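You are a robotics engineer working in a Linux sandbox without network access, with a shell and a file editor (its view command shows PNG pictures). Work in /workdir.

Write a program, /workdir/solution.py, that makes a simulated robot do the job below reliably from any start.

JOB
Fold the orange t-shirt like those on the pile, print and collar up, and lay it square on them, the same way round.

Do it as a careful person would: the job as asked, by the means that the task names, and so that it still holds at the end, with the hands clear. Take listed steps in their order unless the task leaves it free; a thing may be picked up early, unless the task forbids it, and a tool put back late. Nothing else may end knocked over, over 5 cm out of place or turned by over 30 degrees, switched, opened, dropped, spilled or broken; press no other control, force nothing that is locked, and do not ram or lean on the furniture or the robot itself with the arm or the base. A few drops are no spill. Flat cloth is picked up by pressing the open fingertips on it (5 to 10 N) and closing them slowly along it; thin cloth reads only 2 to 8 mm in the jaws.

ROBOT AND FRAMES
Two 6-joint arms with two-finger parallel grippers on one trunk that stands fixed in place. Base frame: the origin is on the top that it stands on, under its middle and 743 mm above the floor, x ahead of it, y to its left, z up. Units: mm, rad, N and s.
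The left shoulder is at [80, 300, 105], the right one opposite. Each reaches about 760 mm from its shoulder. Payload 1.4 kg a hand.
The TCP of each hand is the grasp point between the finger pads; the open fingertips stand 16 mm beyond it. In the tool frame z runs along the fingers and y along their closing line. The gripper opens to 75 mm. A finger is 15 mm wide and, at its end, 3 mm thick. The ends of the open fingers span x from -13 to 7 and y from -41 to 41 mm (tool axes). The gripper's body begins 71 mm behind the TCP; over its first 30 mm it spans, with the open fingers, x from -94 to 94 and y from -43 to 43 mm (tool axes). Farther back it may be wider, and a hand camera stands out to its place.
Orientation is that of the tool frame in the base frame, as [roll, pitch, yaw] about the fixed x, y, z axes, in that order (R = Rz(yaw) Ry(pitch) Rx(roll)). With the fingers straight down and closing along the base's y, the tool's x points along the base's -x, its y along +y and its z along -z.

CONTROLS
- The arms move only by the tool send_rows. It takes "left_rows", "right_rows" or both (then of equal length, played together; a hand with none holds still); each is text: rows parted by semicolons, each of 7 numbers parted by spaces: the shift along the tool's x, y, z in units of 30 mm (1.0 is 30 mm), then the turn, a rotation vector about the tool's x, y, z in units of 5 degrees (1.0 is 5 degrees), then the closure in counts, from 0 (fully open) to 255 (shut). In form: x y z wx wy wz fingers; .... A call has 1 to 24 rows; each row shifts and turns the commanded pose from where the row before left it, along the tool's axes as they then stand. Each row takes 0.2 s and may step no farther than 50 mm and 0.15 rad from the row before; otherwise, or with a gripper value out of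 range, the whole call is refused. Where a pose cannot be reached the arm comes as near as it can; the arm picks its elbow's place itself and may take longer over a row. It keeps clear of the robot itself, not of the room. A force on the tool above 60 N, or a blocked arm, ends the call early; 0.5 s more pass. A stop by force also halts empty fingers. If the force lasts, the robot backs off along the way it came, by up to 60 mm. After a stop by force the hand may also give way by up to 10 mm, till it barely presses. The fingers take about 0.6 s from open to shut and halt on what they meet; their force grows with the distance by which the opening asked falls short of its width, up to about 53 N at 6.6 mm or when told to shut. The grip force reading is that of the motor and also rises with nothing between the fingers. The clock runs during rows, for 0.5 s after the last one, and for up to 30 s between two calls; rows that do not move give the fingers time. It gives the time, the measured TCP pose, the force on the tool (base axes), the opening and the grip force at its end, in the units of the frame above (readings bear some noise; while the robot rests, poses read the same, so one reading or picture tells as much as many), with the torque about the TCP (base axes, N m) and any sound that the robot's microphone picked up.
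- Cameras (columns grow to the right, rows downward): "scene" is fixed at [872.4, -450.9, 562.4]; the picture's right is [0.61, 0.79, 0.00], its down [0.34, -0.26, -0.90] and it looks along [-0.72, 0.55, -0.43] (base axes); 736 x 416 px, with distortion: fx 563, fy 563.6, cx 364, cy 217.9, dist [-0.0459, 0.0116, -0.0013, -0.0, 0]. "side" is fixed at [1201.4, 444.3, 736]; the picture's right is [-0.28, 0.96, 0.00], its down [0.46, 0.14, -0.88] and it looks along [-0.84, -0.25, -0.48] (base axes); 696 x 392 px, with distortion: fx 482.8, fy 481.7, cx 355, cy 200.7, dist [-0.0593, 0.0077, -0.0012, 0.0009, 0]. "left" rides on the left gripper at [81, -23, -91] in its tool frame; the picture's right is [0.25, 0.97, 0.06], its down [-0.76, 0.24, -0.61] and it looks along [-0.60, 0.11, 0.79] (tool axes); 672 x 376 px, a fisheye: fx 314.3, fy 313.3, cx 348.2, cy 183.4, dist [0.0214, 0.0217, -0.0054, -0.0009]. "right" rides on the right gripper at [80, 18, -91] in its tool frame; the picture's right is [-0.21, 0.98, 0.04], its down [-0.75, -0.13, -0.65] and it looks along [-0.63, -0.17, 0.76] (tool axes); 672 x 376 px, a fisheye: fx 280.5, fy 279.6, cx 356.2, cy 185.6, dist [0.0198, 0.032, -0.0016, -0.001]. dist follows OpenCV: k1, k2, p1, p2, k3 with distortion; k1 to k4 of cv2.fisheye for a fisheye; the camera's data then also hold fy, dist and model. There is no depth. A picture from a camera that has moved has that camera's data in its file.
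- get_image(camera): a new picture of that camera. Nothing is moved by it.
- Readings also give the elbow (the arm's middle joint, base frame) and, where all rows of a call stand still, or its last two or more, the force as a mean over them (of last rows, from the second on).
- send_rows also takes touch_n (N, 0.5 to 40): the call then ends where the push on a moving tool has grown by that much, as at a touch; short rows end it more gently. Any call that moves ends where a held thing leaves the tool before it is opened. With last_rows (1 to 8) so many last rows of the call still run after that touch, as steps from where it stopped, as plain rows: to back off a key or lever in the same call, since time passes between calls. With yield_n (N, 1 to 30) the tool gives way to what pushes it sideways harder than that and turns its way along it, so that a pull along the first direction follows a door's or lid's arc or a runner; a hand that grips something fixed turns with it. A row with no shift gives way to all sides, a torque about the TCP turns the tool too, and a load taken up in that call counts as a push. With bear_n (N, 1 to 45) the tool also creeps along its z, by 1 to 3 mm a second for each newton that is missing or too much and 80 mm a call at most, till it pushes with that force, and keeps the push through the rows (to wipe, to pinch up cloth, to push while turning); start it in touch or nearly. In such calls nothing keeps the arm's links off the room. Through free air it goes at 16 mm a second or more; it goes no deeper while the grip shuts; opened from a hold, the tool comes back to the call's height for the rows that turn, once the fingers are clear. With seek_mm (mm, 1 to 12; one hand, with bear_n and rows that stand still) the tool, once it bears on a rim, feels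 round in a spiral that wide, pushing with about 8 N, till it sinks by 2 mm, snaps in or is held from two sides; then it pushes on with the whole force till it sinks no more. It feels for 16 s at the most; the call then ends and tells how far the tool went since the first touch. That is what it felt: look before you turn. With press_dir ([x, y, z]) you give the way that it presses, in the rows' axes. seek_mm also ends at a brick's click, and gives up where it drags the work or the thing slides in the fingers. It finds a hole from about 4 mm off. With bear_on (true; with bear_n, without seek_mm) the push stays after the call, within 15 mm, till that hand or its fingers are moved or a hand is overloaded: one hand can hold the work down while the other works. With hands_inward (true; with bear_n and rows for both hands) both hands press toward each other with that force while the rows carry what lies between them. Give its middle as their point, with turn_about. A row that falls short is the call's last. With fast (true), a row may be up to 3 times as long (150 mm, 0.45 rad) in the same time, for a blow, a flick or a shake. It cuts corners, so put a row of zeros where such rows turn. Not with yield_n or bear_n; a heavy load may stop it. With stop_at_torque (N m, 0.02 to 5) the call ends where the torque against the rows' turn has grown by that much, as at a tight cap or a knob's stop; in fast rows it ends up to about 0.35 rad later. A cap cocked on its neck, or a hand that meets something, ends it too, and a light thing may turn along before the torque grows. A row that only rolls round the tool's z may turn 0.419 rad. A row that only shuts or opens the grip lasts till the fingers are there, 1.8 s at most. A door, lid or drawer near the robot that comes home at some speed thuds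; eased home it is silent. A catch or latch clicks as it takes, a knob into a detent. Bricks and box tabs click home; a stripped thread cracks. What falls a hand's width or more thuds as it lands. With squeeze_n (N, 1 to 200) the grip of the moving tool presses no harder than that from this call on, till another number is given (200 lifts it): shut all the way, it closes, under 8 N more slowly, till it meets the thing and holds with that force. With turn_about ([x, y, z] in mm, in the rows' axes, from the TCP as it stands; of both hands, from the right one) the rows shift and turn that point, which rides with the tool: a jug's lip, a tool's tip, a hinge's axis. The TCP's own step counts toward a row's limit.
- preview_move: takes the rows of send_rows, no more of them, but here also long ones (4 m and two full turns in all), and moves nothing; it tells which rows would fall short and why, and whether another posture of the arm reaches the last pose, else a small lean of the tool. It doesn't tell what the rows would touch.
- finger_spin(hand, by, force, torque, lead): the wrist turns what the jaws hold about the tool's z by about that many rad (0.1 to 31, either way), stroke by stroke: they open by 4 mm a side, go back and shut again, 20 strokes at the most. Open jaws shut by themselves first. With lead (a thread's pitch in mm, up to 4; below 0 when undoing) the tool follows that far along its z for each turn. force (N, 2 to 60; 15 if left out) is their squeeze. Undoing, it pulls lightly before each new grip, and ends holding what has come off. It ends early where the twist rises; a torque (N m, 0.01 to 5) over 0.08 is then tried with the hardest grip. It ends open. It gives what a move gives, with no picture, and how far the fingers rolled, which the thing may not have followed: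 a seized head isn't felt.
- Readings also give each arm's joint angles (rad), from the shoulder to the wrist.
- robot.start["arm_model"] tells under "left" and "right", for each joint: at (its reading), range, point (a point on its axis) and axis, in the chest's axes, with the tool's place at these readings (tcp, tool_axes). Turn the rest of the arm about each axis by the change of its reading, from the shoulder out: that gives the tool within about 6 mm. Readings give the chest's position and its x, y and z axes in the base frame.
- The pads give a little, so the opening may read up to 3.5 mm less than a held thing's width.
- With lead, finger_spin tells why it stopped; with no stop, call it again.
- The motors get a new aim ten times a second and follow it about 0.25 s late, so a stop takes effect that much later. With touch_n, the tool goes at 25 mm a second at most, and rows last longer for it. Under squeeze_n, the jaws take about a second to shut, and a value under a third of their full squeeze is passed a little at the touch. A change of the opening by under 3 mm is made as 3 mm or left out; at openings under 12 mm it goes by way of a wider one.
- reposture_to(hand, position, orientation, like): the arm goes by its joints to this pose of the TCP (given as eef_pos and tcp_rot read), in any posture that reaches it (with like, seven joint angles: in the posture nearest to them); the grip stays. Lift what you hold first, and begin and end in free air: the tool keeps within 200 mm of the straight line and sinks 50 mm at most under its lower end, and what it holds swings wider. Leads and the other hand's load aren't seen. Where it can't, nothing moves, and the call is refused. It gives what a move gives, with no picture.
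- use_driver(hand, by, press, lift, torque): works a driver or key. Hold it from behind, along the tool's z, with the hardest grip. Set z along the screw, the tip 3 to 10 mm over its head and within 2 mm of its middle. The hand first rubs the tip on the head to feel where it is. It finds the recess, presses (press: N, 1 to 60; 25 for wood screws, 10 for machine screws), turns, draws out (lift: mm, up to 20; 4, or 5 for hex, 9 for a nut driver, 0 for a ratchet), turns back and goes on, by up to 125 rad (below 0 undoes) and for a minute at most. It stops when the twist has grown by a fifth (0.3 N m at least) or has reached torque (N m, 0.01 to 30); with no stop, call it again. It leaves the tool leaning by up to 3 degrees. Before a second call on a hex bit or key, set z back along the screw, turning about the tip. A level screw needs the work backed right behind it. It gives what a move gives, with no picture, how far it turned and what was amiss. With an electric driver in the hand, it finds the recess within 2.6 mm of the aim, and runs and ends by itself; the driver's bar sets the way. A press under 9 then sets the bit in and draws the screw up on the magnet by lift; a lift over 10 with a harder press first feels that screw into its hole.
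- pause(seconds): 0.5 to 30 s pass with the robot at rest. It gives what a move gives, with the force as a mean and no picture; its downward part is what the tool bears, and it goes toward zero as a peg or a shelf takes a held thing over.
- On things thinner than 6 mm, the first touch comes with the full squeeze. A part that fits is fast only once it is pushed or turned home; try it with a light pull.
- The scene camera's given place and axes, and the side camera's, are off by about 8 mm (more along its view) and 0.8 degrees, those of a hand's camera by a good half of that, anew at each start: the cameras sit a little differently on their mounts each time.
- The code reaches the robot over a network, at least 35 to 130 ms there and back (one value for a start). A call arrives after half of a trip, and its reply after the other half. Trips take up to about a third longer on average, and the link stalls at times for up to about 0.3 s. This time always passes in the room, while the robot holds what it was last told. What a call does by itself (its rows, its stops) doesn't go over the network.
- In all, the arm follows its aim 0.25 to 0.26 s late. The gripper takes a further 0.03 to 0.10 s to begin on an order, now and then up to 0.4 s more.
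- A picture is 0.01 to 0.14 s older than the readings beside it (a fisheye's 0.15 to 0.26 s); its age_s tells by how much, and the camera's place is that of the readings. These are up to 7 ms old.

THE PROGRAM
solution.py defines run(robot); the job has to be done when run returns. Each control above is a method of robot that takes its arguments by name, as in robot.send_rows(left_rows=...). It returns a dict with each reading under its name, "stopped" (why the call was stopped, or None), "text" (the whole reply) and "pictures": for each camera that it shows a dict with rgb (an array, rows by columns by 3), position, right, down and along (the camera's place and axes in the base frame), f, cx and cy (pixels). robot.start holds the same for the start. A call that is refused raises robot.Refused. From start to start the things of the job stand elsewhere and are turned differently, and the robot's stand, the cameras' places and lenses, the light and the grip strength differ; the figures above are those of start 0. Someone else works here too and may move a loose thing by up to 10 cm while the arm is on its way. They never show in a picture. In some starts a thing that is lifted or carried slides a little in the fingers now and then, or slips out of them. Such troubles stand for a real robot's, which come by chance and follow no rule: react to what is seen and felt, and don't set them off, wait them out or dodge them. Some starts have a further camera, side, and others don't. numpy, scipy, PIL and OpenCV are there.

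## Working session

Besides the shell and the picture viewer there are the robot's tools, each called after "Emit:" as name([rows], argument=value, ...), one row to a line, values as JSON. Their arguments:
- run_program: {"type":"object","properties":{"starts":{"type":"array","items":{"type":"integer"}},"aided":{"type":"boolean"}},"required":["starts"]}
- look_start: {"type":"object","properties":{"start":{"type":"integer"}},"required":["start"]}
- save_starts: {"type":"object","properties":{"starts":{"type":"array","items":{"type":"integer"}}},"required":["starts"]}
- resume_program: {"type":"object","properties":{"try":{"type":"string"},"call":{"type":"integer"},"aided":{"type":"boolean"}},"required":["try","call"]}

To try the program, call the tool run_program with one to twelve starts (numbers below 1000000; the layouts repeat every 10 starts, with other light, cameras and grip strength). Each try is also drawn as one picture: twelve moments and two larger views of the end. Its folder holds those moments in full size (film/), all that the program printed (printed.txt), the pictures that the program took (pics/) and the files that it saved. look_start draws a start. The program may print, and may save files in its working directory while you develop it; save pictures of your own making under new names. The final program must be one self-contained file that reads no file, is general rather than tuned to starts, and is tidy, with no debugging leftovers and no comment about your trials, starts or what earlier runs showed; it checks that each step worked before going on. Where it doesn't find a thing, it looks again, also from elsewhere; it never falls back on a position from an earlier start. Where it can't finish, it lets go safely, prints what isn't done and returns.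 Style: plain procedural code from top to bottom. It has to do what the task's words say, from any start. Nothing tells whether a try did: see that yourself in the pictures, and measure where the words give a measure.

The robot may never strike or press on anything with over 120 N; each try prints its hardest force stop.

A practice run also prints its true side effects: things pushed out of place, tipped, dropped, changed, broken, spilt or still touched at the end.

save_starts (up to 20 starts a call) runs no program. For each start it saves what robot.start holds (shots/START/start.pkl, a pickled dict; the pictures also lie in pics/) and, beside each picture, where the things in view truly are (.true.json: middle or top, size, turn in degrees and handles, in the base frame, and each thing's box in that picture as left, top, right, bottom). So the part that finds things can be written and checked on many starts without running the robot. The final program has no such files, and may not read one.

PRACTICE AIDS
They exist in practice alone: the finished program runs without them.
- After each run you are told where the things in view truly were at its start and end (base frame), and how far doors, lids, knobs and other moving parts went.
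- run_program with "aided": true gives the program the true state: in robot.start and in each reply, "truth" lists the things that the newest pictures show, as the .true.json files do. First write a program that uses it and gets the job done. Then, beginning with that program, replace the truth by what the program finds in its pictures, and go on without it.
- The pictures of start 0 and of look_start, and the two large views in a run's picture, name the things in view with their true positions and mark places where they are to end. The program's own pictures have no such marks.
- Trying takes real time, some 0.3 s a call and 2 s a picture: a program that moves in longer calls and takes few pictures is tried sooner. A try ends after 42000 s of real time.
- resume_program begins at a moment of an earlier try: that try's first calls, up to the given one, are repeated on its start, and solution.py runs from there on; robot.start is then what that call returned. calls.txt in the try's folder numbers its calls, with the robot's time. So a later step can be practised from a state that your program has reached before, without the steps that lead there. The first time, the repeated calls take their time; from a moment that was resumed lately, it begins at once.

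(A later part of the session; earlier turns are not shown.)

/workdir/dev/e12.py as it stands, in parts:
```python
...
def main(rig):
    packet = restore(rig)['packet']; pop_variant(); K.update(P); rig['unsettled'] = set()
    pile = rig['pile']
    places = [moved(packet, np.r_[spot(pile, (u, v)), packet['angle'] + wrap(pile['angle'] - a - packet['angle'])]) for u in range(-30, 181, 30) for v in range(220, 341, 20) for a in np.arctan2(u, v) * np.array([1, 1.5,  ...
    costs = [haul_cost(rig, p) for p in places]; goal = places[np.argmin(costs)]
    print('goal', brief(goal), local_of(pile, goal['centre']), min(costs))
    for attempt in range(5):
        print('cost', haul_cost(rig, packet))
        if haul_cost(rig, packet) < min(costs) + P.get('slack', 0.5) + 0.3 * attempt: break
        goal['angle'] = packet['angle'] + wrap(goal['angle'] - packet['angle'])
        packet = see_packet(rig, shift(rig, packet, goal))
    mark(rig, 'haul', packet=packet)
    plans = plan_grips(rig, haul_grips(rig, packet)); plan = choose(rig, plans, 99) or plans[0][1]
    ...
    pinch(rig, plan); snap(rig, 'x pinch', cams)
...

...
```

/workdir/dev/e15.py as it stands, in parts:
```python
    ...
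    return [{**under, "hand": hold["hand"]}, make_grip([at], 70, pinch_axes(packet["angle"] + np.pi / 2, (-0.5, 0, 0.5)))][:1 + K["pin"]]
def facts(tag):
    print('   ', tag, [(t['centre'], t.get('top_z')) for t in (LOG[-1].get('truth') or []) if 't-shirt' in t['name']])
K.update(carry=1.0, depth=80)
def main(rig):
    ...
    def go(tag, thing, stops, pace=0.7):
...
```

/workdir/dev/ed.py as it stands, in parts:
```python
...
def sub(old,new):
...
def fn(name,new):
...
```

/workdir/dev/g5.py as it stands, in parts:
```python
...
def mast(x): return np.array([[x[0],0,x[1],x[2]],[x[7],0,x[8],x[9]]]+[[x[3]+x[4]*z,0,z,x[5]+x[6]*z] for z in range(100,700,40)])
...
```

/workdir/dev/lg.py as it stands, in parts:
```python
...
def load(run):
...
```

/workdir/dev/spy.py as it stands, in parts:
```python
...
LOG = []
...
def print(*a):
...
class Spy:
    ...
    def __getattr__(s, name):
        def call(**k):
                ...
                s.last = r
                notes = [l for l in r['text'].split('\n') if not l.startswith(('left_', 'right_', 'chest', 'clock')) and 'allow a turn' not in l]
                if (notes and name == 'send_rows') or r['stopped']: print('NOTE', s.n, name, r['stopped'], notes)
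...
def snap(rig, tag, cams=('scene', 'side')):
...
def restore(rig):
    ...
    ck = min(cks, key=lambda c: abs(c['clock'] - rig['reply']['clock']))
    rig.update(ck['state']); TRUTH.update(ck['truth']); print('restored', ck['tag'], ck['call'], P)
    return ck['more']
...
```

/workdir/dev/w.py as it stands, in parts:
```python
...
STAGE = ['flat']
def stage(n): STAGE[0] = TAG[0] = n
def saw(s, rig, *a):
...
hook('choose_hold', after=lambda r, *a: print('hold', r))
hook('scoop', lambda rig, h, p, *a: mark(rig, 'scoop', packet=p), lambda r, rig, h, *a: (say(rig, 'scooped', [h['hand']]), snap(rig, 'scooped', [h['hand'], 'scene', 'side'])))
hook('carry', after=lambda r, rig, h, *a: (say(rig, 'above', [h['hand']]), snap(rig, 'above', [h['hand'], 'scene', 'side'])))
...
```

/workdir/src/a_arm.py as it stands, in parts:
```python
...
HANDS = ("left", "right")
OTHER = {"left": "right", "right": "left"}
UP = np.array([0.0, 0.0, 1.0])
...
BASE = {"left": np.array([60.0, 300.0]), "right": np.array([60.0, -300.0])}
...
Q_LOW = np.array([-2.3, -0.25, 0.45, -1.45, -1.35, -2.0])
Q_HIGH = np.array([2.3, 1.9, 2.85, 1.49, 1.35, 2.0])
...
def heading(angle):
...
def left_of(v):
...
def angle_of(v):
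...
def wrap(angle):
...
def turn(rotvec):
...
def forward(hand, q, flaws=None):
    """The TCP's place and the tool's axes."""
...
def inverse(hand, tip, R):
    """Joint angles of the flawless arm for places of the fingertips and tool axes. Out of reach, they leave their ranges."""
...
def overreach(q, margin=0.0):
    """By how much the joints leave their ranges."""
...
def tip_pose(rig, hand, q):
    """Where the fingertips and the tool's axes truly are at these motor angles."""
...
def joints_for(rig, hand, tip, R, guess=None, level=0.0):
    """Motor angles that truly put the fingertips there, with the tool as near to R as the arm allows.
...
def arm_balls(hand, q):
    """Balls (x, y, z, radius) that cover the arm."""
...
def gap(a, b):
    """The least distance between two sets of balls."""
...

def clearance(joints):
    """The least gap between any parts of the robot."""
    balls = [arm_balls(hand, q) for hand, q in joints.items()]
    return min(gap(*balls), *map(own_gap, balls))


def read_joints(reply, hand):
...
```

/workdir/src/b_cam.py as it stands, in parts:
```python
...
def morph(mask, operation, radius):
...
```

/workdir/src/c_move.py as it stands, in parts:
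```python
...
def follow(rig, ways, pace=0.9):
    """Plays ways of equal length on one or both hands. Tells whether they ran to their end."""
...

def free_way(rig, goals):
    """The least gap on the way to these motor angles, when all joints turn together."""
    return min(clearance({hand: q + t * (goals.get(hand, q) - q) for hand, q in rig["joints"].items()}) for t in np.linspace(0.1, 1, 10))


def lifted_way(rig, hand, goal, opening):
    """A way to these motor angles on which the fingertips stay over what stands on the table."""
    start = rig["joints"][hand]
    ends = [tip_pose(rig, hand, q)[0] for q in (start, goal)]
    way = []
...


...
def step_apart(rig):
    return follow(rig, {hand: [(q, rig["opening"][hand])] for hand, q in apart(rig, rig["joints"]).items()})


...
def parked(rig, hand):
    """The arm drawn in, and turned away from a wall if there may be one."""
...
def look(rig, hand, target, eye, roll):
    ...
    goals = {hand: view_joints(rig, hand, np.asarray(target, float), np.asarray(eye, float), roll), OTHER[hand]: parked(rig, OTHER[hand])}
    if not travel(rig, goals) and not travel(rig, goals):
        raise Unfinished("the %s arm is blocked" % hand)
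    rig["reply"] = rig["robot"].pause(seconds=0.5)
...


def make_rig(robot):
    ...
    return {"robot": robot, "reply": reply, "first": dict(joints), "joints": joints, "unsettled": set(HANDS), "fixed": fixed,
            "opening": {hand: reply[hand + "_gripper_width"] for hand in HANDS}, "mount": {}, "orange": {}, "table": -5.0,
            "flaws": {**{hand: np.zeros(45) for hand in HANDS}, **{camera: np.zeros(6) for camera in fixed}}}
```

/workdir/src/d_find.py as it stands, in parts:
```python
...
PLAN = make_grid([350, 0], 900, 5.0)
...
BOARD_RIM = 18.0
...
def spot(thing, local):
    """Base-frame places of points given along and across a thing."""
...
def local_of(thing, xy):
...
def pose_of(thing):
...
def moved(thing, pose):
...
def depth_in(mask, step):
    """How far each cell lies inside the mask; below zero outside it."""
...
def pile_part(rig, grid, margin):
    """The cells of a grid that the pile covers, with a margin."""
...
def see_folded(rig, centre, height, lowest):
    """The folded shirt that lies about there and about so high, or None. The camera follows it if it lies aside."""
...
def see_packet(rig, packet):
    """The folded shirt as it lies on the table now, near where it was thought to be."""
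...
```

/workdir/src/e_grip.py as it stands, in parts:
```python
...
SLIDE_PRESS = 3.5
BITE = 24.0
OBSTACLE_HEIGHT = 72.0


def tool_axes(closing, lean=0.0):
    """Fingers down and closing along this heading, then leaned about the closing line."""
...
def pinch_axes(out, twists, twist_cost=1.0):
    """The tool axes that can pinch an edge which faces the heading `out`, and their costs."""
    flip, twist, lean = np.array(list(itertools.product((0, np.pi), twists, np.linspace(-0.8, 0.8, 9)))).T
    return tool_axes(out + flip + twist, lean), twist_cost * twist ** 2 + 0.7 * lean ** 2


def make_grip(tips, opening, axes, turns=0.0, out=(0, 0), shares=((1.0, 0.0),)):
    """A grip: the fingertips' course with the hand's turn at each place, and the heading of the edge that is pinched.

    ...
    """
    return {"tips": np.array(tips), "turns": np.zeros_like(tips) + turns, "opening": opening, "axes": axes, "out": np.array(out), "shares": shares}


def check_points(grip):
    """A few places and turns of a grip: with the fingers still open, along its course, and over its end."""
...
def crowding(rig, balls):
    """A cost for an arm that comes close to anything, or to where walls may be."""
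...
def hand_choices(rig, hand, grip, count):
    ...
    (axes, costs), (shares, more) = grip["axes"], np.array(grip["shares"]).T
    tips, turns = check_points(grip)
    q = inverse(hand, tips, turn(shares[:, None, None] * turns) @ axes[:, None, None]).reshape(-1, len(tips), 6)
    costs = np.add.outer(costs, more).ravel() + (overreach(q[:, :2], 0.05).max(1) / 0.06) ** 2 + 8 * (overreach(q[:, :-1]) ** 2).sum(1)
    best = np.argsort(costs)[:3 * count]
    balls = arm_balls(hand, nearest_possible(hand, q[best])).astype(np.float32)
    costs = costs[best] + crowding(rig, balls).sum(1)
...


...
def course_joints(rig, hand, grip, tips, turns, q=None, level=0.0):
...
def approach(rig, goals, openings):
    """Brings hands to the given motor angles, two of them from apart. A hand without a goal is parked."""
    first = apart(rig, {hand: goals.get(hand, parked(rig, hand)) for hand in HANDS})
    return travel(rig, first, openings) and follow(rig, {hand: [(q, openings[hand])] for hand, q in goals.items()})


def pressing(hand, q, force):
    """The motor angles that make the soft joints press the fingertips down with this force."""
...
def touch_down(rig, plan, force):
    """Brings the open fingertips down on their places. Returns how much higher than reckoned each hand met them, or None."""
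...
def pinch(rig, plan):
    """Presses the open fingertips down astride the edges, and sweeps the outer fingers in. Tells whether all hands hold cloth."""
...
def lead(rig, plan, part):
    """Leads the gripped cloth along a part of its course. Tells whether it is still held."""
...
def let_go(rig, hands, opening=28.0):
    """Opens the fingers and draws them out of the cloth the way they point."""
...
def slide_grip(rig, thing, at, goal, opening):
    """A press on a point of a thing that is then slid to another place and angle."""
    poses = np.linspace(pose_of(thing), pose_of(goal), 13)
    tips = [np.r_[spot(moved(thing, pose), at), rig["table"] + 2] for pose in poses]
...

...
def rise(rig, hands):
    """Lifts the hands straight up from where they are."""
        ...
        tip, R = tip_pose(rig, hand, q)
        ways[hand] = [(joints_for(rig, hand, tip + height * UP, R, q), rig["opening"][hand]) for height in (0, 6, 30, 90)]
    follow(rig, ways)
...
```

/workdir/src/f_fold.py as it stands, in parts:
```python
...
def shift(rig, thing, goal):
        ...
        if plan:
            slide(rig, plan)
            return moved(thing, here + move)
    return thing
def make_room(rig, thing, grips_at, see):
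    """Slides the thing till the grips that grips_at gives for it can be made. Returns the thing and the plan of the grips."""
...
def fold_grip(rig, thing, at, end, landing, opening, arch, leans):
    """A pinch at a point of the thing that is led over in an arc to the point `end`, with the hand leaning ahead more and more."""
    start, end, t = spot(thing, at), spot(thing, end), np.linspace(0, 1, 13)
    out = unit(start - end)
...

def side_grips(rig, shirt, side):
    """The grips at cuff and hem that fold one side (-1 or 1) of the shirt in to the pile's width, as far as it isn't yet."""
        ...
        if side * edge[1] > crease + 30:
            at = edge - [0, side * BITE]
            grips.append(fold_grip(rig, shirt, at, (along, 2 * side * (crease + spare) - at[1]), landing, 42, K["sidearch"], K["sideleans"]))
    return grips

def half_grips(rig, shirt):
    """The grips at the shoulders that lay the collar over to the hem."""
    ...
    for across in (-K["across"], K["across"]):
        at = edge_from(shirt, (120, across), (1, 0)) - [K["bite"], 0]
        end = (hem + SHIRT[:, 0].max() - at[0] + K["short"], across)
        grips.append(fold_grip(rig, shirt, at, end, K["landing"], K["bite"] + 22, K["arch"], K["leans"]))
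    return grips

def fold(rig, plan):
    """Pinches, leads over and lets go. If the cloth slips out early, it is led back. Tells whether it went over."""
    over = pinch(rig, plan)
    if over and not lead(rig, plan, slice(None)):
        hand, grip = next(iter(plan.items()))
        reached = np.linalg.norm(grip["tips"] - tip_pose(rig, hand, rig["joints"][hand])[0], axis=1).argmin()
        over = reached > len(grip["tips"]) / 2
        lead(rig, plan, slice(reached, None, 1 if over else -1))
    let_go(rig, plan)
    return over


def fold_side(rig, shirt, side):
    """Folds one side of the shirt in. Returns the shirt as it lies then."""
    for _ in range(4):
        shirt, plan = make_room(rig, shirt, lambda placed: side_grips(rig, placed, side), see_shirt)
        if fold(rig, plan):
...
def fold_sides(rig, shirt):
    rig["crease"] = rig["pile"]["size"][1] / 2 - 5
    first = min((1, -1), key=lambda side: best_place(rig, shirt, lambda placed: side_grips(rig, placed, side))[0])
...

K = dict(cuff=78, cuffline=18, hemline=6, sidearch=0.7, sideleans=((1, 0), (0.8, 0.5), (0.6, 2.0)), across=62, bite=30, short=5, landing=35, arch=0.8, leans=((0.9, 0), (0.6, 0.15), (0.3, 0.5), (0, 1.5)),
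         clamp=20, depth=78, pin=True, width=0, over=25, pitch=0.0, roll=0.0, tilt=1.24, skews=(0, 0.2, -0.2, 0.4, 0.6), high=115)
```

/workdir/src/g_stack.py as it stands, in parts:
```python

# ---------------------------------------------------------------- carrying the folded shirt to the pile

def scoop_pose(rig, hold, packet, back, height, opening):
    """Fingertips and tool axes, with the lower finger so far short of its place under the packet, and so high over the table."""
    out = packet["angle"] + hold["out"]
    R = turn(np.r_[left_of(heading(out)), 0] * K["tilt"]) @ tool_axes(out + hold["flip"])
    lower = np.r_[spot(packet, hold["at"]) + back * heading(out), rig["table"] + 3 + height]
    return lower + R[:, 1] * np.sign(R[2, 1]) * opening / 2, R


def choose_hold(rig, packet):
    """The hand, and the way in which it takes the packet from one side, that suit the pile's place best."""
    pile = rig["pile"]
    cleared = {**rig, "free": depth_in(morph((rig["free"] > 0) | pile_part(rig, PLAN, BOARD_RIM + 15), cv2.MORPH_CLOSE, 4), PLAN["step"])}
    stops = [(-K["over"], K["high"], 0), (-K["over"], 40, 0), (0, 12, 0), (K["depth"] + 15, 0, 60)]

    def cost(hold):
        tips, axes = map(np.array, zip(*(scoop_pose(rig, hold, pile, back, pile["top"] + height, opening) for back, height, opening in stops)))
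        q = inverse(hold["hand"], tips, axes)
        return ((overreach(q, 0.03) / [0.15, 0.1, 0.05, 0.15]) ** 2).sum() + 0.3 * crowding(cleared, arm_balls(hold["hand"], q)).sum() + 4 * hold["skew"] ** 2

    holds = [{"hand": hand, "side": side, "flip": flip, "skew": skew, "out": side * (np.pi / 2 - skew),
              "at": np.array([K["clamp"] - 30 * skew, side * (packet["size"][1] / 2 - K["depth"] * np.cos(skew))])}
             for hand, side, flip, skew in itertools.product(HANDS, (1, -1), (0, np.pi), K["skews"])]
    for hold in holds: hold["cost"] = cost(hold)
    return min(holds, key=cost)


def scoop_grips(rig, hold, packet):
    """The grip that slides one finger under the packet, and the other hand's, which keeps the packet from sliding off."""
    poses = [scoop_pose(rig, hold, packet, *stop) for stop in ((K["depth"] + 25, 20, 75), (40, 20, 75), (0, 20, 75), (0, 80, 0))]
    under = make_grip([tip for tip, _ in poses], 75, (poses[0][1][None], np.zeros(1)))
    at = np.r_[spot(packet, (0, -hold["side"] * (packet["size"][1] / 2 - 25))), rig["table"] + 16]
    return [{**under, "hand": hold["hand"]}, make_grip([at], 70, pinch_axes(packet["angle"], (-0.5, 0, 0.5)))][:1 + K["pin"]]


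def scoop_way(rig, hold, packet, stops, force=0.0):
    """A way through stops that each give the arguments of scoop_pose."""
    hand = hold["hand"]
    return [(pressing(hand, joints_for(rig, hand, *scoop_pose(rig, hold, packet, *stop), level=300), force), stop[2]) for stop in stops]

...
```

View /workdir/v/a.jpg

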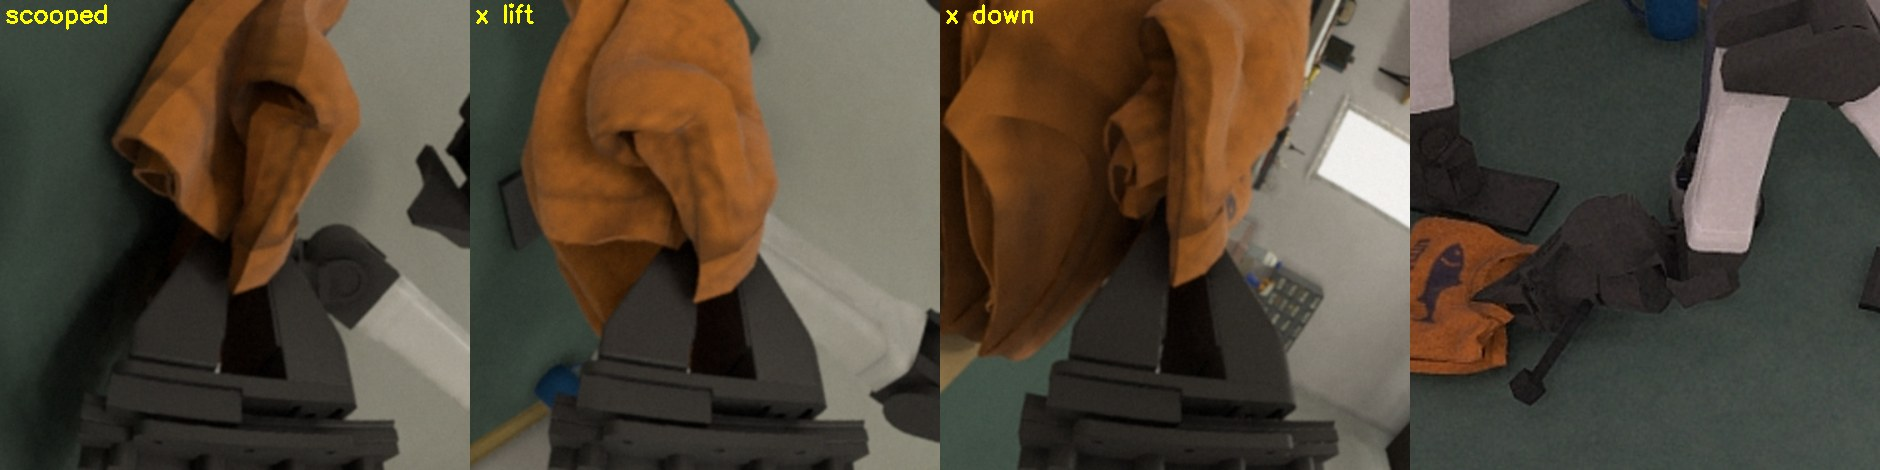

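```bash
cd /workdir/dev && cat off.py | head -20; python - <<'E'
from off import *
import pickle,json
for s in range(10):
    T={}
    import glob
    for f in glob.glob(f'../shots/{s}/pics/*.true.json')+glob.glob(f'../shots/{s+10}/pics/*.true.json'):
        for t in json.load(open(f))['things']: T[t['name']]=t
    a=np.radians([103,174,148,165,121,173,58,76,171,175][s])
    if 'shirt board' not in T: print(s,'?');continue
    c=np.array(T['shirt board']['centre'][:2]);pile={'centre':c,'angle':a,'scale':1}
    print(s,c,'basket',local_of(pile,T['shirt basket']['centre'][:2]).round() if 'shirt basket' in T else None)
    for h in HANDS:
        row=[]
        for sk in (0,.2,-.2,.4,-.4,.6,-.6,.8,-.8):
            best=(9,)
            for flip in (0,np.pi):
                cs=[]
                for u,z,ps in ((-85,170,(0,.3,.6)),(15,60,(0,.15,.3)),(110,60,(0,.15,.3))):
                    out=a+sk;R0=turn(np.r_[left_of(heading(out)),0]*1.24)@tool_axes(out+flip)
                    cs.append(min(overreach(inverse(h,np.r_[spot(pile,(u,0)),z],turn(-np.r_[left_of(heading(a)),0]*p)@R0)) for p in ps))
                if sum(cs)<sum(best):best=cs
            if sum(best)<1.2: row.append('%.1f:'%sk+'/'.join('%.1f'%v for v in best))
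        if row: print('   ',h,'r %d off %d'%(np.linalg.norm(c-BASE[h]),np.degrees(wrap(a+np.pi-angle_of(c-BASE[h])))),' '.join(row))
E
```

```text
import sys,time,glob
from lg import load,sheet,label
for f in sorted(glob.glob('/workdir/src/*.py')): exec(compile(open(f).read(),f,'exec'))
np.set_printoptions(precision=2,suppress=True,linewidth=200)
def blank():
    return dict(flaws={'left':np.zeros(45),'right':np.zeros(45),'scene':np.zeros(6),'side':np.zeros(6)},mount={},orange={},ties=[],table=-5.,fixed={},first={h:np.array([0,.45,1.33,1.38,0,0]) for h in HANDS},joints={h:PARKED.copy() for h in HANDS})
def truths(L):
    return {t['name']:t for e in L for t in sorted(e.get('truth') or [],key=lambda t:t['centre'][2])}
def views_of(rig,L):
    V=[]
    for e in L:
        if 'pic' in e:
            rig['reply']=e['reply'];V.append(make_view(rig,e['cam'],e['pic']));V[-1]['tag']=e['tag'];V[-1]['truth']=truths([e])
    return V
def px(grid,p): return tuple(((np.array(p[:2])-grid['corner'])/grid['step']).round().astype(int)[::-1].tolist())
def up(im): return np.ascontiguousarray(im[::-1,::-1])
import pickle
def calibrated(s):
    L=load(f'007_start{s}');rig,plays=pickle.load(open(f'/tmp/cal{s}.pkl','rb'));rig.update({k:blank()[k] for k in ('fixed','first','joints')});V=views_of(rig,L)
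    for v,p in zip(V,plays): v['play']=p;place_view(rig,v)
0 [664. 204.] basket [271.  90.]
    left r 611 off -67 0.2:0.2/0.0/0.2 0.4:0.0/0.0/0.0 0.6:0.0/0.0/0.0 0.8:0.0/0.0/0.0
1 [425. 575.] basket [309.  -9.]
    left r 457 off -42 0.0:0.0/0.0/0.0 0.2:0.0/0.0/0.0 -0.2:0.0/0.0/0.0 0.4:0.0/0.0/0.0 -0.4:0.0/0.0/0.0 0.6:0.0/0.0/0.0 -0.6:0.4/0.2/0.3 0.8:0.0/0.0/0.0
2 [605. 242.] basket [298. -88.]
    left r 548 off -25 0.0:0.0/0.0/0.0 0.2:0.0/0.0/0.0 -0.2:0.0/0.0/0.0 0.4:0.0/0.0/0.0 -0.4:0.0/0.0/0.0 0.6:0.0/0.0/0.0 -0.6:0.3/0.0/0.0 0.8:0.0/0.0/0.0
    right r 768 off -76 0.6:0.4/0.2/0.2 0.8:0.3/0.0/0.0
3 [598. 397.] basket [273. -98.]
    left r 546 off -25 0.0:0.0/0.0/0.0 0.2:0.0/0.0/0.0 -0.2:0.0/0.0/0.0 0.4:0.0/0.0/0.0 -0.4:0.0/0.0/0.0 0.6:0.0/0.0/0.0 -0.6:0.3/0.0/0.0 0.8:0.0/0.0/0.0
4 [ 667. -137.] basket [ 256. -158.]
    left r 747 off -23 0.0:0.6/0.0/0.0 0.2:0.5/0.0/0.0 -0.2:0.7/0.0/0.0 0.4:0.6/0.0/0.0 -0.4:0.8/0.0/0.1 0.6:0.5/0.0/0.0 0.8:0.6/0.0/0.0
    right r 628 off -74 0.4:0.1/0.0/0.2 0.6:0.0/0.0/0.0 0.8:0.0/0.0/0.0
5 [499. 454.] basket [260. -69.]
    left r 465 off -26 0.0:0.0/0.0/0.0 0.2:0.0/0.0/0.0 -0.2:0.0/0.0/0.0 0.4:0.0/0.0/0.0 -0.4:0.0/0.0/0.0 0.6:0.0/0.0/0.0 -0.6:0.0/0.0/0.0 0.8:0.0/0.0/0.0 -0.8:0.3/0.0/0.1
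6 [ 565. -534.] basket [286. -29.]
    right r 556 off -97 0.6:0.0/0.0/0.5 0.8:0.0/0.0/0.0
7 [ 580. -287.] basket [274. -67.]
    left r 784 off -55 0.4:0.7/0.1/0.0 0.6:0.6/0.0/0.0 0.8:0.6/0.0/0.0
    right r 520 off -105 0.6:0.0/0.0/0.6 0.8:0.0/0.0/0.1
8 [583. 411.] basket [ 278. -152.]
    left r 534 off -20 0.0:0.0/0.0/0.0 0.2:0.0/0.0/0.0 -0.2:0.0/0.0/0.0 0.4:0.0/0.0/0.0 -0.4:0.0/0.0/0.0 0.6:0.0/0.0/0.0 -0.6:0.1/0.0/0.0 0.8:0.0/0.0/0.0 -0.8:0.6/0.0/0.0
9 [516. 611.] basket [301. -35.]
    left r 551 off -39 0.0:0.0/0.0/0.0 0.2:0.0/0.0/0.0 -0.2:0.0/0.0/0.0 0.4:0.0/0.0/0.0 -0.4:0.3/0.0/0.0 0.6:0.0/0.0/0.0 0.8:0.0/0.0/0.0
```

```bash
cd /workdir/dev && cat ed.py; sed -n '/^def make_view/,/^def weave_marks/p;/^def cloth_map/,$p' ../src/b_cam.py; grep -n '^def \|^[A-Z_]* =' ../src/b_cam.py
```

```text
import re,glob
def find(pat):
    f=[p for p in sorted(glob.glob('/workdir/src/*.py')) if pat in open(p).read()]; assert len(f)==1,(pat[:70],f); return f[0]
def sub(old,new):
    path=find(old);s=open(path).read(); assert s.count(old)==1,(path,old[:60],s.count(old)); open(path,'w').write(s.replace(old,new))
def fn(name,new):
    path=find('def %s('%name);s=open(path).read()
    m=re.search(r'^def %s\(.*\n(?:(?:[ \t].*)?\n)*?(?=\n*(?:\S|\Z))'%name,s,re.M); assert m,name
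    open(path,'w').write(s[:m.start()]+new.strip('\n')+'\n'+s[m.end():] if new.strip() else (s[:m.start()]+s[m.end():].lstrip('\n')).rstrip('\n')+'\n')
def make_view(rig, camera, picture):
    """A picture with its camera's pose and its layers: orange cloth, what is seen not to be cloth, and the cloth's weave."""
    rgb = np.asarray(picture["rgb"])
    lens = {"fy": picture["f"], "dist": np.zeros(5), **{k: picture[k] for k in ("f", "fy", "cx", "cy", "dist", "model") if k in picture}}
    place, axes = np.array(picture["position"], float), np.column_stack([picture["right"], picture["down"], picture["along"]])
    view = {"camera": camera, "lens": lens, "rgb": rgb, "given": (place, axes), "play": np.zeros(6)}
    joints = {hand: read_joints(rig["reply"], hand) for hand in HANDS}
    if camera in HANDS:
        p, R = read_pose(rig["reply"], camera)
        rig["mount"].setdefault(camera, (R.T @ (place - p), R.T @ axes))
        view["joints"] = joints[camera]
    place_view(rig, view)
    redness, yellowness, _ = tones(rgb)
    orange = morph((redness > 0.34) & (yellowness > 0.18), cv2.MORPH_ERODE, 3)
    if orange.sum() > rig["orange"].get(camera, (0, 300))[1]:
        rig["orange"][camera] = np.percentile(redness[orange], 60), orange.sum()
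    typical = rig["orange"].get(camera, (0.55, 0))[0]
    cloth = morph((redness > typical - 0.15) & (yellowness > 0.1), cv2.MORPH_OPEN, 1)
    cloth |= morph(cloth, cv2.MORPH_DILATE, 1) & (redness > typical - 0.33)
    hidden = hidden_part(view, joints)
    whole = cloth | ndimage.binary_fill_holes(morph(cloth, cv2.MORPH_CLOSE, 3)) & ~hidden
    inner = morph(whole, cv2.MORPH_ERODE, 1).astype(np.float32)
    shade = np.log(rgb[..., 0] + 20.0 + rgb[..., 1]).astype(np.float32)
    view["weave"] = (shade - blur(shade * inner, 4) / (blur(inner, 4) + 1e-6)) * inner
    view["cloth"], view["bare"] = whole.astype(np.float32), (~whole & ~hidden).astype(np.float32)
    return view


def take_view(rig, camera):
    return make_view(rig, camera, rig["robot"].get_image(camera=camera)["pictures"][camera])


def camera_pose(rig, hand, q):
    flaws = rig["flaws"][hand]
    p, R = forward(hand, q, flaws)
    place, axes = rig["mount"][hand]
    return p + R @ (place + flaws[39:42]), R @ turn(flaws[42:45]) @ axes


def place_view(rig, view):
    """Sets the view's pose from all that is known of the flaws of its arm or mount."""
    if view["camera"] in HANDS:
        view["place"], view["axes"] = camera_pose(rig, view["camera"], view["joints"] + view["play"])
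    else:
        flaws = rig["flaws"][view["camera"]]
        view["place"], view["axes"] = view["given"][0] + flaws[:3], turn(flaws[3:]) @ view["given"][1]


# ---------------------------------------------------------------- calibration on the cloth's weave

ARM_SPREAD = np.r_[np.c_[np.array([3.0, 1, 1, 1, 1, 0.7])[:, None] * np.ones(3),
                         np.radians(0.25 + AXES * np.array([0.6, 0.8, 0.8, 2.2, 2.2, 2.7])[:, None])].ravel(),
                   np.radians([0.15, 0.25, 0.7]), [3.5] * 3, np.radians([0.4] * 3)]
MOUNT_SPREAD = np.r_[[6.0] * 3, np.radians([0.5] * 3)]
PLAY_SPREAD = np.radians([0.25, 0.15, 0.15, 0.25, 0.25, 0.35])
CLOTH_TOP = 7.0


def weave_marks(rig, view, grid, height):
def cloth_map(rig, views, centre, half, top, step=1.5):
    """The cloth's outline, height over the table and colour, from views that see it from different places."""
    grid = make_grid(centre, half, step)
    levels = np.arange(0.0, top, 2.5)
    window = lambda layer: cv2.blur(layer, (7, 7))
    scores = []
    for level in levels:
        layers = [[from_above(v, name, grid, rig["table"] + level) for name in ("weave", "cloth", "bare")] for v in views]
        weaves = [w - window(w) for w, _, _ in layers]
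        weaves = [w / np.sqrt(window(w * w) + 2e-5) for w in weaves]
        cloths = [c for _, c, _ in layers]
        pairs = list(itertools.combinations(range(len(views)), 2))
        alike = sum(weaves[i] * weaves[j] * cloths[i] * cloths[j] for i, j in pairs)
        seen = sum(cloths[i] * cloths[j] for i, j in pairs)
        bare = np.mean([b for _, _, b in layers], 0)
        scores.append(blur(alike, 3) / (blur(seen, 3) + 0.15) - bare - (seen < 0.5))
    scores = np.array(scores)
    weights = np.exp(12 * (scores - scores.max(0)))
    weights *= np.abs(np.arange(len(levels))[:, None, None] - scores.argmax(0)) <= 1
    height = ((weights * levels[:, None, None]).sum(0) / weights.sum(0)).astype(np.float32)
    sure = morph((scores.max(0) > 0.3) & (np.abs(height - ndimage.median_filter(height, 7)) < 4), cv2.MORPH_OPEN, 2)
    if sure.any():
        height = height[tuple(ndimage.distance_transform_edt(~sure, return_distances=False, return_indices=True))]
    rim = rig["table"] + blur(np.maximum(0.6 * height, height - 12), 5)
    cloth = sum(from_above(v, "cloth", grid, rim) for v in views)
    bare = sum(from_above(v, "bare", grid, rim) for v in views)
    shown = [from_above(v, "cloth", grid, rig["table"] + height)[..., None] + 1e-3 for v in views]
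    rgb = sum(from_above(v, "rgb", grid, rig["table"] + height) * w for v, w in zip(views, shown)) / sum(shown)
    return {"grid": grid, "cloth": cloth > 0.5 + 1.5 * bare, "height": height, "sure": sure, "rgb": rgb}
6:FINGER_SIDE = np.array([[-0.04, 0.03], [0.42, 0.34], [0.5, 0.36], [0.5, 0.5], [1.2, 0.5]])
7:SHUT_FINGERS = np.r_[FINGER_SIDE, FINGER_SIDE[::-1] * [1, -1]]
10:def project(view, points):
32:def make_grid(centre, half, step):
39:def sample(grid, layer, xy, outside=0.0):
44:def from_above(view, layer, grid, z):
51:def blur(layer, sigma):
55:def disc(radius):
59:def morph(mask, operation, radius):
63:def tones(rgb):
69:def hidden_part(view, joints):
90:def make_view(rig, camera, picture):
118:def take_view(rig, camera):
122:def camera_pose(rig, hand, q):
129:def place_view(rig, view):
140:ARM_SPREAD = np.r_[np.c_[np.array([3.0, 1, 1, 1, 1, 0.7])[:, None] * np.ones(3),
143:MOUNT_SPREAD = np.r_[[6.0] * 3, np.radians([0.5] * 3)]
144:PLAY_SPREAD = np.radians([0.25, 0.15, 0.15, 0.25, 0.25, 0.35])
145:CLOTH_TOP = 7.0
148:def weave_marks(rig, view, grid, height):
159:def tie(a, b, height, spread, reach):
176:def twists(point, axes):
181:def view_twists(rig, view):
192:def tie_terms(rig, link):
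214:def calibrate(rig, ties, play_only=False):
253:def cloth_map(rig, views, centre, half, top, step=1.5):
```

```bash
cd /workdir/dev && cp -r ../src /workdir/dev/src_045 && python - <<'E'
from ed import *
fn('clearance','''
def clearance(joints):
    """The least gap between any parts of the robot."""
    balls = [arm_balls(hand, q) for hand, q in joints.items()]
    return np.minimum(gap(*balls), np.minimum(*map(own_gap, balls)))
''')
fn('free_way','''
def narrowness(joints, ways):
    """A cost for ways that lead from these motor angles close by other parts of the robot."""
    passed = dict(joints)
    for hand, way in ways.items():
        stops = [joints[hand]] + [q for q, _ in way]
        passed[hand] = np.vstack([np.linspace(a, b, 8)[1:] for a, b in zip(stops, stops[1:])])
    return ((np.minimum(clearance(passed) - 35, 0) / 15) ** 4).sum()
''')
sub('''def lifted_way(rig, hand, goal, opening):
    """A way to these motor angles on which the fingertips stay over what stands on the table."""
    start = rig["joints"][hand]
''','''def lifted_way(rig, hand, start, goal, opening):
    """A way between motor angles on which the fingertips stay over what stands on the table."""
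''')
fn('travel','''
def routes(rig, goals, openings):
    """Ways to the goals for both hands together, in turn, or by way of parking: their costs, and the ways of each stage."""
    singles = [{hand: q} for hand, q in goals.items()]
    parking = [{hand: parked(rig, hand)} for hand in HANDS]
    rolling = [{hand: np.r_[parked(rig, hand)[:5], q[5]] for hand, q in goals.items()}]
    for before, after in itertools.product(([], parking + rolling, parking[::-1] + rolling), ([goals], singles, singles[::-1])):
        joints, cost, stages = dict(rig["joints"]), 0.0, []
        for stage in before + after:
            stages.append({hand: lifted_way(rig, hand, joints[hand], q, openings.get(hand, 0.0)) for hand, q in stage.items()})
            cost += 2 + narrowness(joints, stages[-1])
            joints.update(stage)
        yield cost, stages
        if cost < 2 * len(stages) + 2:
            return


def travel(rig, goals, openings=None):
    """Moves empty hands through free air. Where the robot stops them, they draw back and try another way. Tells whether they arrive."""
    for attempt in range(3):
        choices = sorted(routes(rig, goals, openings or {}), key=lambda route: route[0] - 3 * attempt * len(route[1]))
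        if all(follow(rig, ways, pace=2.0) for ways in choices[0][1]):
            return True
        step_apart(rig)
    return False
''')
fn('apart','''
def apart(joints):
    """Motor angles near the given ones, with the hands no lower, at which the arms stand clearer of each other and of the mast."""
    nudges = np.array([[bearing, *lift, 0, 0, 0] for bearing in (0, -0.18, 0.18) for lift in ((0, 0), (-0.12, -0.03), (0, -0.2))])
    steps = dict(zip(HANDS, np.broadcast_arrays(nudges[:, None], nudges[None])))
    half, whole = ({hand: np.clip(q + share * steps[hand].reshape(-1, 6), Q_LOW, Q_HIGH) for hand, q in joints.items()} for share in (0.4, 1))
    effort = sum(np.abs(step).sum(-1).ravel() for step in steps.values())
    best = (np.minimum(clearance(half), 45) + np.minimum(clearance(whole), 55) - 15 * effort).argmax()
    return {hand: q[best] for hand, q in whole.items()}
''')
sub('apart(rig, rig["joints"])','apart(rig["joints"])')
sub('first = apart(rig, {hand','first = apart({hand')
sub('''    if not travel(rig, goals) and not travel(rig, goals):
''','''    if not travel(rig, goals):
''')
sub('"mount": {}, "orange": {}, "table": -5.0,','"mount": {}, "orange": {}, "table": -5.0, "failed": [],')
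sub('twist_cost * twist ** 2 + 0.7 * lean ** 2','twist_cost * twist ** 2 + 0.7 * lean ** 2 + 12 * np.maximum(np.abs(lean) - 0.45, 0) ** 2')
sub('''    tips, turns = check_points(grip)
    q = inverse(''','''    tips, turns = check_points(grip)
    for failed in (plan[hand] for plan in rig["failed"] if hand in plan):
        nearness = np.exp(-np.sum((failed["tips"][0] - grip["tips"][0]) ** 2) / 70 ** 2)
        costs = costs + 12 * nearness * np.maximum((axes * failed["R"]).sum((1, 2)) - 2.8, 0)
    q = inverse(''')
fn('slide','''
def progress(rig, plan):
    """The place of their course at which the hands stand."""
    poses = {hand: tip_pose(rig, hand, read_joints(rig["reply"], hand)) for hand in plan}
    return sum(np.linalg.norm(grip["tips"] - poses[hand][0], axis=1) + 30 * np.linalg.norm(turn(grip["turns"]) @ grip["R"] - poses[hand][1], axis=(1, 2))
               for hand, grip in plan.items()).argmin()


def slide(rig, plan):
    """Presses open fingertips lightly on the cloth and slides it along. Returns the part of the way that they went."""
    felt, share = touch_down(rig, plan, SLIDE_PRESS), 0.0
    if felt:
        ways = {hand: course_joints(rig, hand, grip, grip["tips"] + felt[hand] * UP, grip["turns"], level=300) for hand, grip in plan.items()}
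        ways = {hand: [(pressing(hand, q, SLIDE_PRESS), plan[hand]["opening"]) for q in way] for hand, way in ways.items()}
        share = 1.0 if follow(rig, ways, pace=0.6) else progress(rig, plan) / (COURSE - 1)
    if share < 1:
        rig["failed"].append(plan)
    rise(rig, plan)
    return share
''')
sub('OBSTACLE_HEIGHT = 72.0\n','OBSTACLE_HEIGHT = 72.0\nCOURSE = 13\n')
sub('np.linspace(pose_of(thing), pose_of(goal), 13)','np.linspace(pose_of(thing), pose_of(goal), COURSE)')
sub('spot(thing, end), np.linspace(0, 1, 13)','spot(thing, end), np.linspace(0, 1, COURSE)')
sub('for height in (0, 6, 30, 90)]','for height in (0, 6, 30, 60)]')
sub('''            slide(rig, plan)
            return moved(thing, here + move)''','''            return moved(thing, here + move * slide(rig, plan))''')
fn('holding','''
def holding(rig, plan):
    """Whether the fingers of all hands stand as far apart as the cloth that they should hold is thick."""
    return all(rig["reply"][hand + "_gripper_width"] > grip["thickness"] for hand, grip in plan.items())
''')
sub('''    return {"tips": np.array(tips), "turns": np.zeros_like(tips) + turns, "opening": opening, "axes": axes, "out": np.array(out), "shares": shares}''',
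'''    return {"tips": np.array(tips), "turns": np.zeros_like(tips) + turns, "opening": opening, "axes": axes, "out": np.array(out),
            "shares": shares, "thickness": 1.1}''')
fn('fold','''
def fold(rig, plan):
    """Pinches, leads over and lets go. If the cloth slips out early, it is led back. Tells whether it went over."""
    over = pinch(rig, plan)
    if over and not lead(rig, plan, slice(None)):
        reached = progress(rig, plan)
        over = reached > COURSE / 2
        lead(rig, plan, slice(reached, None, 1 if over else -1))
    let_go(rig, plan)
    rig["failed"] = [] if over else rig["failed"] + [plan]
    return over
''')
sub('''def side_grips(rig, shirt, side):''','''def side_grips(rig, shirt, side, bite=BITE):''')
sub('at = edge - [0, side * BITE]','at = edge - [0, side * bite]')
sub('landing, 42, K["sidearch"]','landing, bite + 20, K["sidearch"]')
sub('''    for _ in range(4):
        shirt, plan = make_room(rig, shirt, lambda placed: side_grips(rig, placed, side), see_shirt)''','''    for attempt in range(5):
        shirt, plan = make_room(rig, shirt, lambda placed: side_grips(rig, placed, side, BITE + 4 * attempt), see_shirt)''')
sub('def half_grips(rig, shirt):','def half_grips(rig, shirt, bite):')
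sub('- [K["bite"], 0]','- [bite, 0]')
sub('K["bite"] + 22','min(bite + 22, 75)')
sub('''    for _ in range(4):
        shirt, plan = make_room(rig, shirt, lambda placed: half_grips(rig, placed), see_shirt)''','''    for attempt in range(5):
        shirt, plan = make_room(rig, shirt, lambda placed: half_grips(rig, placed, K["bite"] + 5 * attempt), see_shirt)''')
sub('rig["pile"]["size"][1] / 2 - 5','rig["pile"]["size"][1] / 2 - 9')
s=open('../src/f_fold.py').read();s=s[:s.index('K = dict(')]+'''K = dict(cuff=78, cuffline=9, hemline=-8, sidearch=0.7, sideleans=((1, 0), (0.8, 0.5), (0.6, 2.0)), across=56, bite=36, short=5, landing=35, arch=0.8, leans=((0.9, 0), (0.6, 0.15), (0.3, 0.5), (0, 1.5)),
         depth=80, steep=0.3, flat=0.15, deeper=0, pin=4.0, drag=10)
''';open('../src/f_fold.py','w').write(s)
open('../src/g_stack.py','w').write('''

# ---------------------------------------------------------------- carrying the folded shirt to the pile

SCOOP_TILT = 1.24


def scoop_pose(rig, hold, packet, height, opening=0.0, back=0.0, along=0.0, steep=0.0):
    """Fingertips and tool axes for a hold on the packet's collar end, with the lower finger so high over the table.

    From its place under the packet, that finger stands `back` along itself and `along` the packet; steep tips it forward.
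    """
    out = packet["angle"] + hold["skew"]
    R = turn(np.r_[left_of(heading(out)), 0] * SCOOP_TILT) @ tool_axes(out + hold["flip"])
    R = turn(np.r_[left_of(heading(packet["angle"])), 0] * -steep) @ R
    lower = np.r_[spot(packet, hold["at"] + [along, 0]) + back * heading(out), rig["table"] + 3 + height]
    return lower + R[:, 1] * np.sign(R[2, 1]) * opening / 2, R


def scoop_way(rig, hold, packet, stops, force=0.0):
    """A way through stops that each give the arguments of scoop_pose."""
    hand = hold["hand"]
    return [(pressing(hand, joints_for(rig, hand, *scoop_pose(rig, hold, packet, *stop), level=300 * (stop[1] > 0)), force), stop[1]) for stop in stops]


def laying_stops(rig, hold):
    """The stops that set the hanging fold on the pile's far end, and from there lead the collar down in an arc."""
    top, hang = rig["pile"]["top"], hold["hang"]
    stops = [(top + hang + 30, 0, 0, 25 - hang - K["drag"], K["steep"])]
    for t in np.linspace(0.95, 0, 7):
        along = (25 - hang) * (1 - np.cos(t * np.pi / 2)) - K["drag"] * t
        stops.append((top + 6 + (hang - 12) * np.sin(t * np.pi / 2), 0, 0, along, K["flat"] + min(2 * t, 1) * (K["steep"] - K["flat"])))
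    return stops


def leaving_stops(rig):
    """The stops that open the fingers over the pile and draw them out."""
    return [(rig["pile"]["top"] + height, opening, back, 0, K["flat"])
            for height, opening, back in ((4, 25, 0), (1, 50, 0), (0, 60, 10), (0, 60, 35), (2, 60, 60), (8, 60, 85), (16, 60, 105), (80, 60, 105))]


def choose_hold(rig, packet):
    """The hand, and the way in which it takes the packet at its collar end, that suit the pile's place best."""
    cleared = {**rig, "free": depth_in(morph((rig["free"] > 0) | pile_part(rig, PLAN, BOARD_RIM + 15), cv2.MORPH_CLOSE, 4), PLAN["step"])}

    def cost(hold):
        stops = laying_stops(rig, hold)[::7] + leaving_stops(rig)[-2:-1]
        q = inverse(hold["hand"], *map(np.array, zip(*(scoop_pose(rig, hold, rig["pile"], *stop) for stop in stops))))
        return ((overreach(q, 0.03) / [0.15, 0.05, 0.2]) ** 2).sum() + 0.3 * crowding(cleared, arm_balls(hold["hand"], q)).sum() + 4 * hold["skew"] ** 2

    length = packet["size"][0]
    holds = [{"hand": hand, "flip": flip, "skew": skew, "hang": length - K["depth"] * np.cos(skew),
              "at": np.array([length / 2 - K["depth"] * np.cos(skew), -15 * np.sin(skew)])}
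             for hand, flip, skew in itertools.product(HANDS, (0, np.pi), np.linspace(-0.8, 0.8, 17))]
    for hold in holds: hold["cost"] = cost(hold)
    return min(holds, key=cost)


def scoop_grips(rig, hold, packet):
    """The grip that slides one finger under the packet, and the other hand's, which keeps the packet from sliding off."""
    poses = [scoop_pose(rig, hold, packet, *stop) for stop in ((20, 75, K["depth"] + 25), (20, 75, 40), (20, 75, 0), (80, 0, 0))]
    under = make_grip([tip for tip, _ in poses], 75, (poses[0][1][None], np.zeros(1)))
    at = np.r_[spot(packet, (30 - packet["size"][0] / 2, 0)), rig["table"] + 8]
    return [{**under, "hand": hold["hand"], "thickness": 3.0}, make_grip([at], 70, pinch_axes(packet["angle"] + np.pi / 2, (-0.4, 0, 0.4)))]


def scoop(rig, hold, packet, plan):
    """Slides one finger under the packet and shuts the other on it. Tells whether the whole packet is held."""
    hand, other, start = hold["hand"], OTHER[hold["hand"]], K["depth"] + 25
    down = scoop_way(rig, hold, packet, [(height, 75, start) for height in (70, 40, 18, 6)])
    pin = [(pressing(other, joints_for(rig, other, plan[other]["tips"][0] + height * UP, plan[other]["R"], level=300), force), 70)
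           for height, force in ((100, 0), (50, 0), (15, 0), (0, K["pin"]))]
    under = scoop_way(rig, hold, packet, [(0, 75, back) for back in (start + 0.1, *np.linspace(start, -K["deeper"], 13), 0.1)], 2.0)
    shut = scoop_way(rig, hold, packet, [(4, 60), (9, 45), (14, 30), (18, 15), (20, 0), (20.1, 0), (20.2, 0)])
    if approach(rig, {hand: down[0][0], other: pin[0][0]}, {hand: 75, other: 70}):
        if all(follow(rig, ways) for ways in ({other: pin}, {hand: down + under}, {other: pin[::-1]}, {hand: shut})) and holding(rig, {hand: plan[hand]}):
            return True
    rig["failed"].append(plan)
    follow(rig, {hand: scoop_way(rig, hold, packet, [(10, 75, back) for back in (0, 0.1, start / 2, start)])} if rig["opening"][hand] < 75 else {hand: down[2:3]})
    rise(rig, plan)
    return False


def carry(rig, hold, packet):
    """Lifts the packet and carries it to over the pile's far end."""
    hand, height = hold["hand"], hold["hang"] + 105
    travel(rig, {OTHER[hand]: parked(rig, OTHER[hand])})
    way = scoop_way(rig, hold, packet, [(60, 0, 0, 0, K["steep"] / 2), (110, 0, 0, 0, K["steep"]), (height, 0, 0, 0, K["steep"])])
    for q in np.linspace(way[-1][0], scoop_way(rig, hold, rig["pile"], laying_stops(rig, hold)[:1])[0][0], 11)[1:-1]:
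        tip, R = tip_pose(rig, hand, q)
        way.append((joints_for(rig, hand, np.r_[tip[:2], rig["table"] + height], R, q), 0))
    return follow(rig, {hand: way}, 0.7)


def lay(rig, hold):
    """Lays the packet on the pile and slides the finger out."""
    follow(rig, {hold["hand"]: scoop_way(rig, hold, rig["pile"], laying_stops(rig, hold))}, 0.5)
    follow(rig, {hold["hand"]: scoop_way(rig, hold, rig["pile"], leaving_stops(rig))}, 0.7)


def stack(rig, packet):
    hold = choose_hold(rig, packet)
    for _ in range(4):
        packet, plan = make_room(rig, packet, lambda placed: scoop_grips(rig, hold, placed), see_packet)
        if scoop(rig, hold, packet, plan):
            break
        packet = see_packet(rig, packet)
    carry(rig, hold, packet)
    lay(rig, hold)
    return see_folded(rig, rig["pile"]["centre"], rig["pile"]["top"] + 28, rig["pile"]["top"] + 3)
''')
s=open('w.py').read()
s=s.replace("def stage(n)","def facts(tag):\n    print('   ', tag, [(t['centre'], t.get('top_z')) for t in (LOG[-1].get('truth') or []) if 't-shirt' in t['name']])\ndef stage(n)")
s=s.replace("snap(rig, 'scooped', [h['hand'], 'scene', 'side'])))","snap(rig, 'scooped', ['scene', 'side', h['hand']]), facts('scooped')))")
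open('w.py','w').write(s)
s=open('spy.py').read().replace("and 'allow a turn' not in l]","and 'allow a turn' not in l and 'stops so far' not in l]").replace("rig.update(ck['state']);","rig.update(ck['state']); rig.setdefault('failed', []);");open('spy.py','w').write(s)
E
grep -n 'def travel' -A10 ../src/c_move.py | head -3
```

```text
113:def travel(rig, goals, openings=None):
114-    """Moves empty hands through free air. Where the robot stops them, they draw back and try another way. Tells whether they arrive."""
115-    for attempt in range(3):
```

```bash
cd /workdir/dev && cat > queue.txt <<'E'
steep=0.3,flat=0.15
steep=0.9,flat=0.7
steep=0.9,flat=0.15
steep=0.0,flat=0.0
steep=0.3,flat=0.15,deeper=12
steep=0.9,flat=0.7,deeper=12
steep=0.7,flat=0.4
steep=0.0,flat=0.0,deeper=12
steep=0.3,flat=0.15,hemline=-2,cuffline=4
steep=0.9,flat=0.7,hemline=-2,cuffline=4
steep=0.7,flat=0.4,hemline=0,cuffline=12
steep=0.3,flat=0.15,hemline=0,cuffline=12
E
python mk.py w e9 && python -c "
import sys;sys.path.insert(0,'/workdir');import solution"
```

```text
(no output)
```

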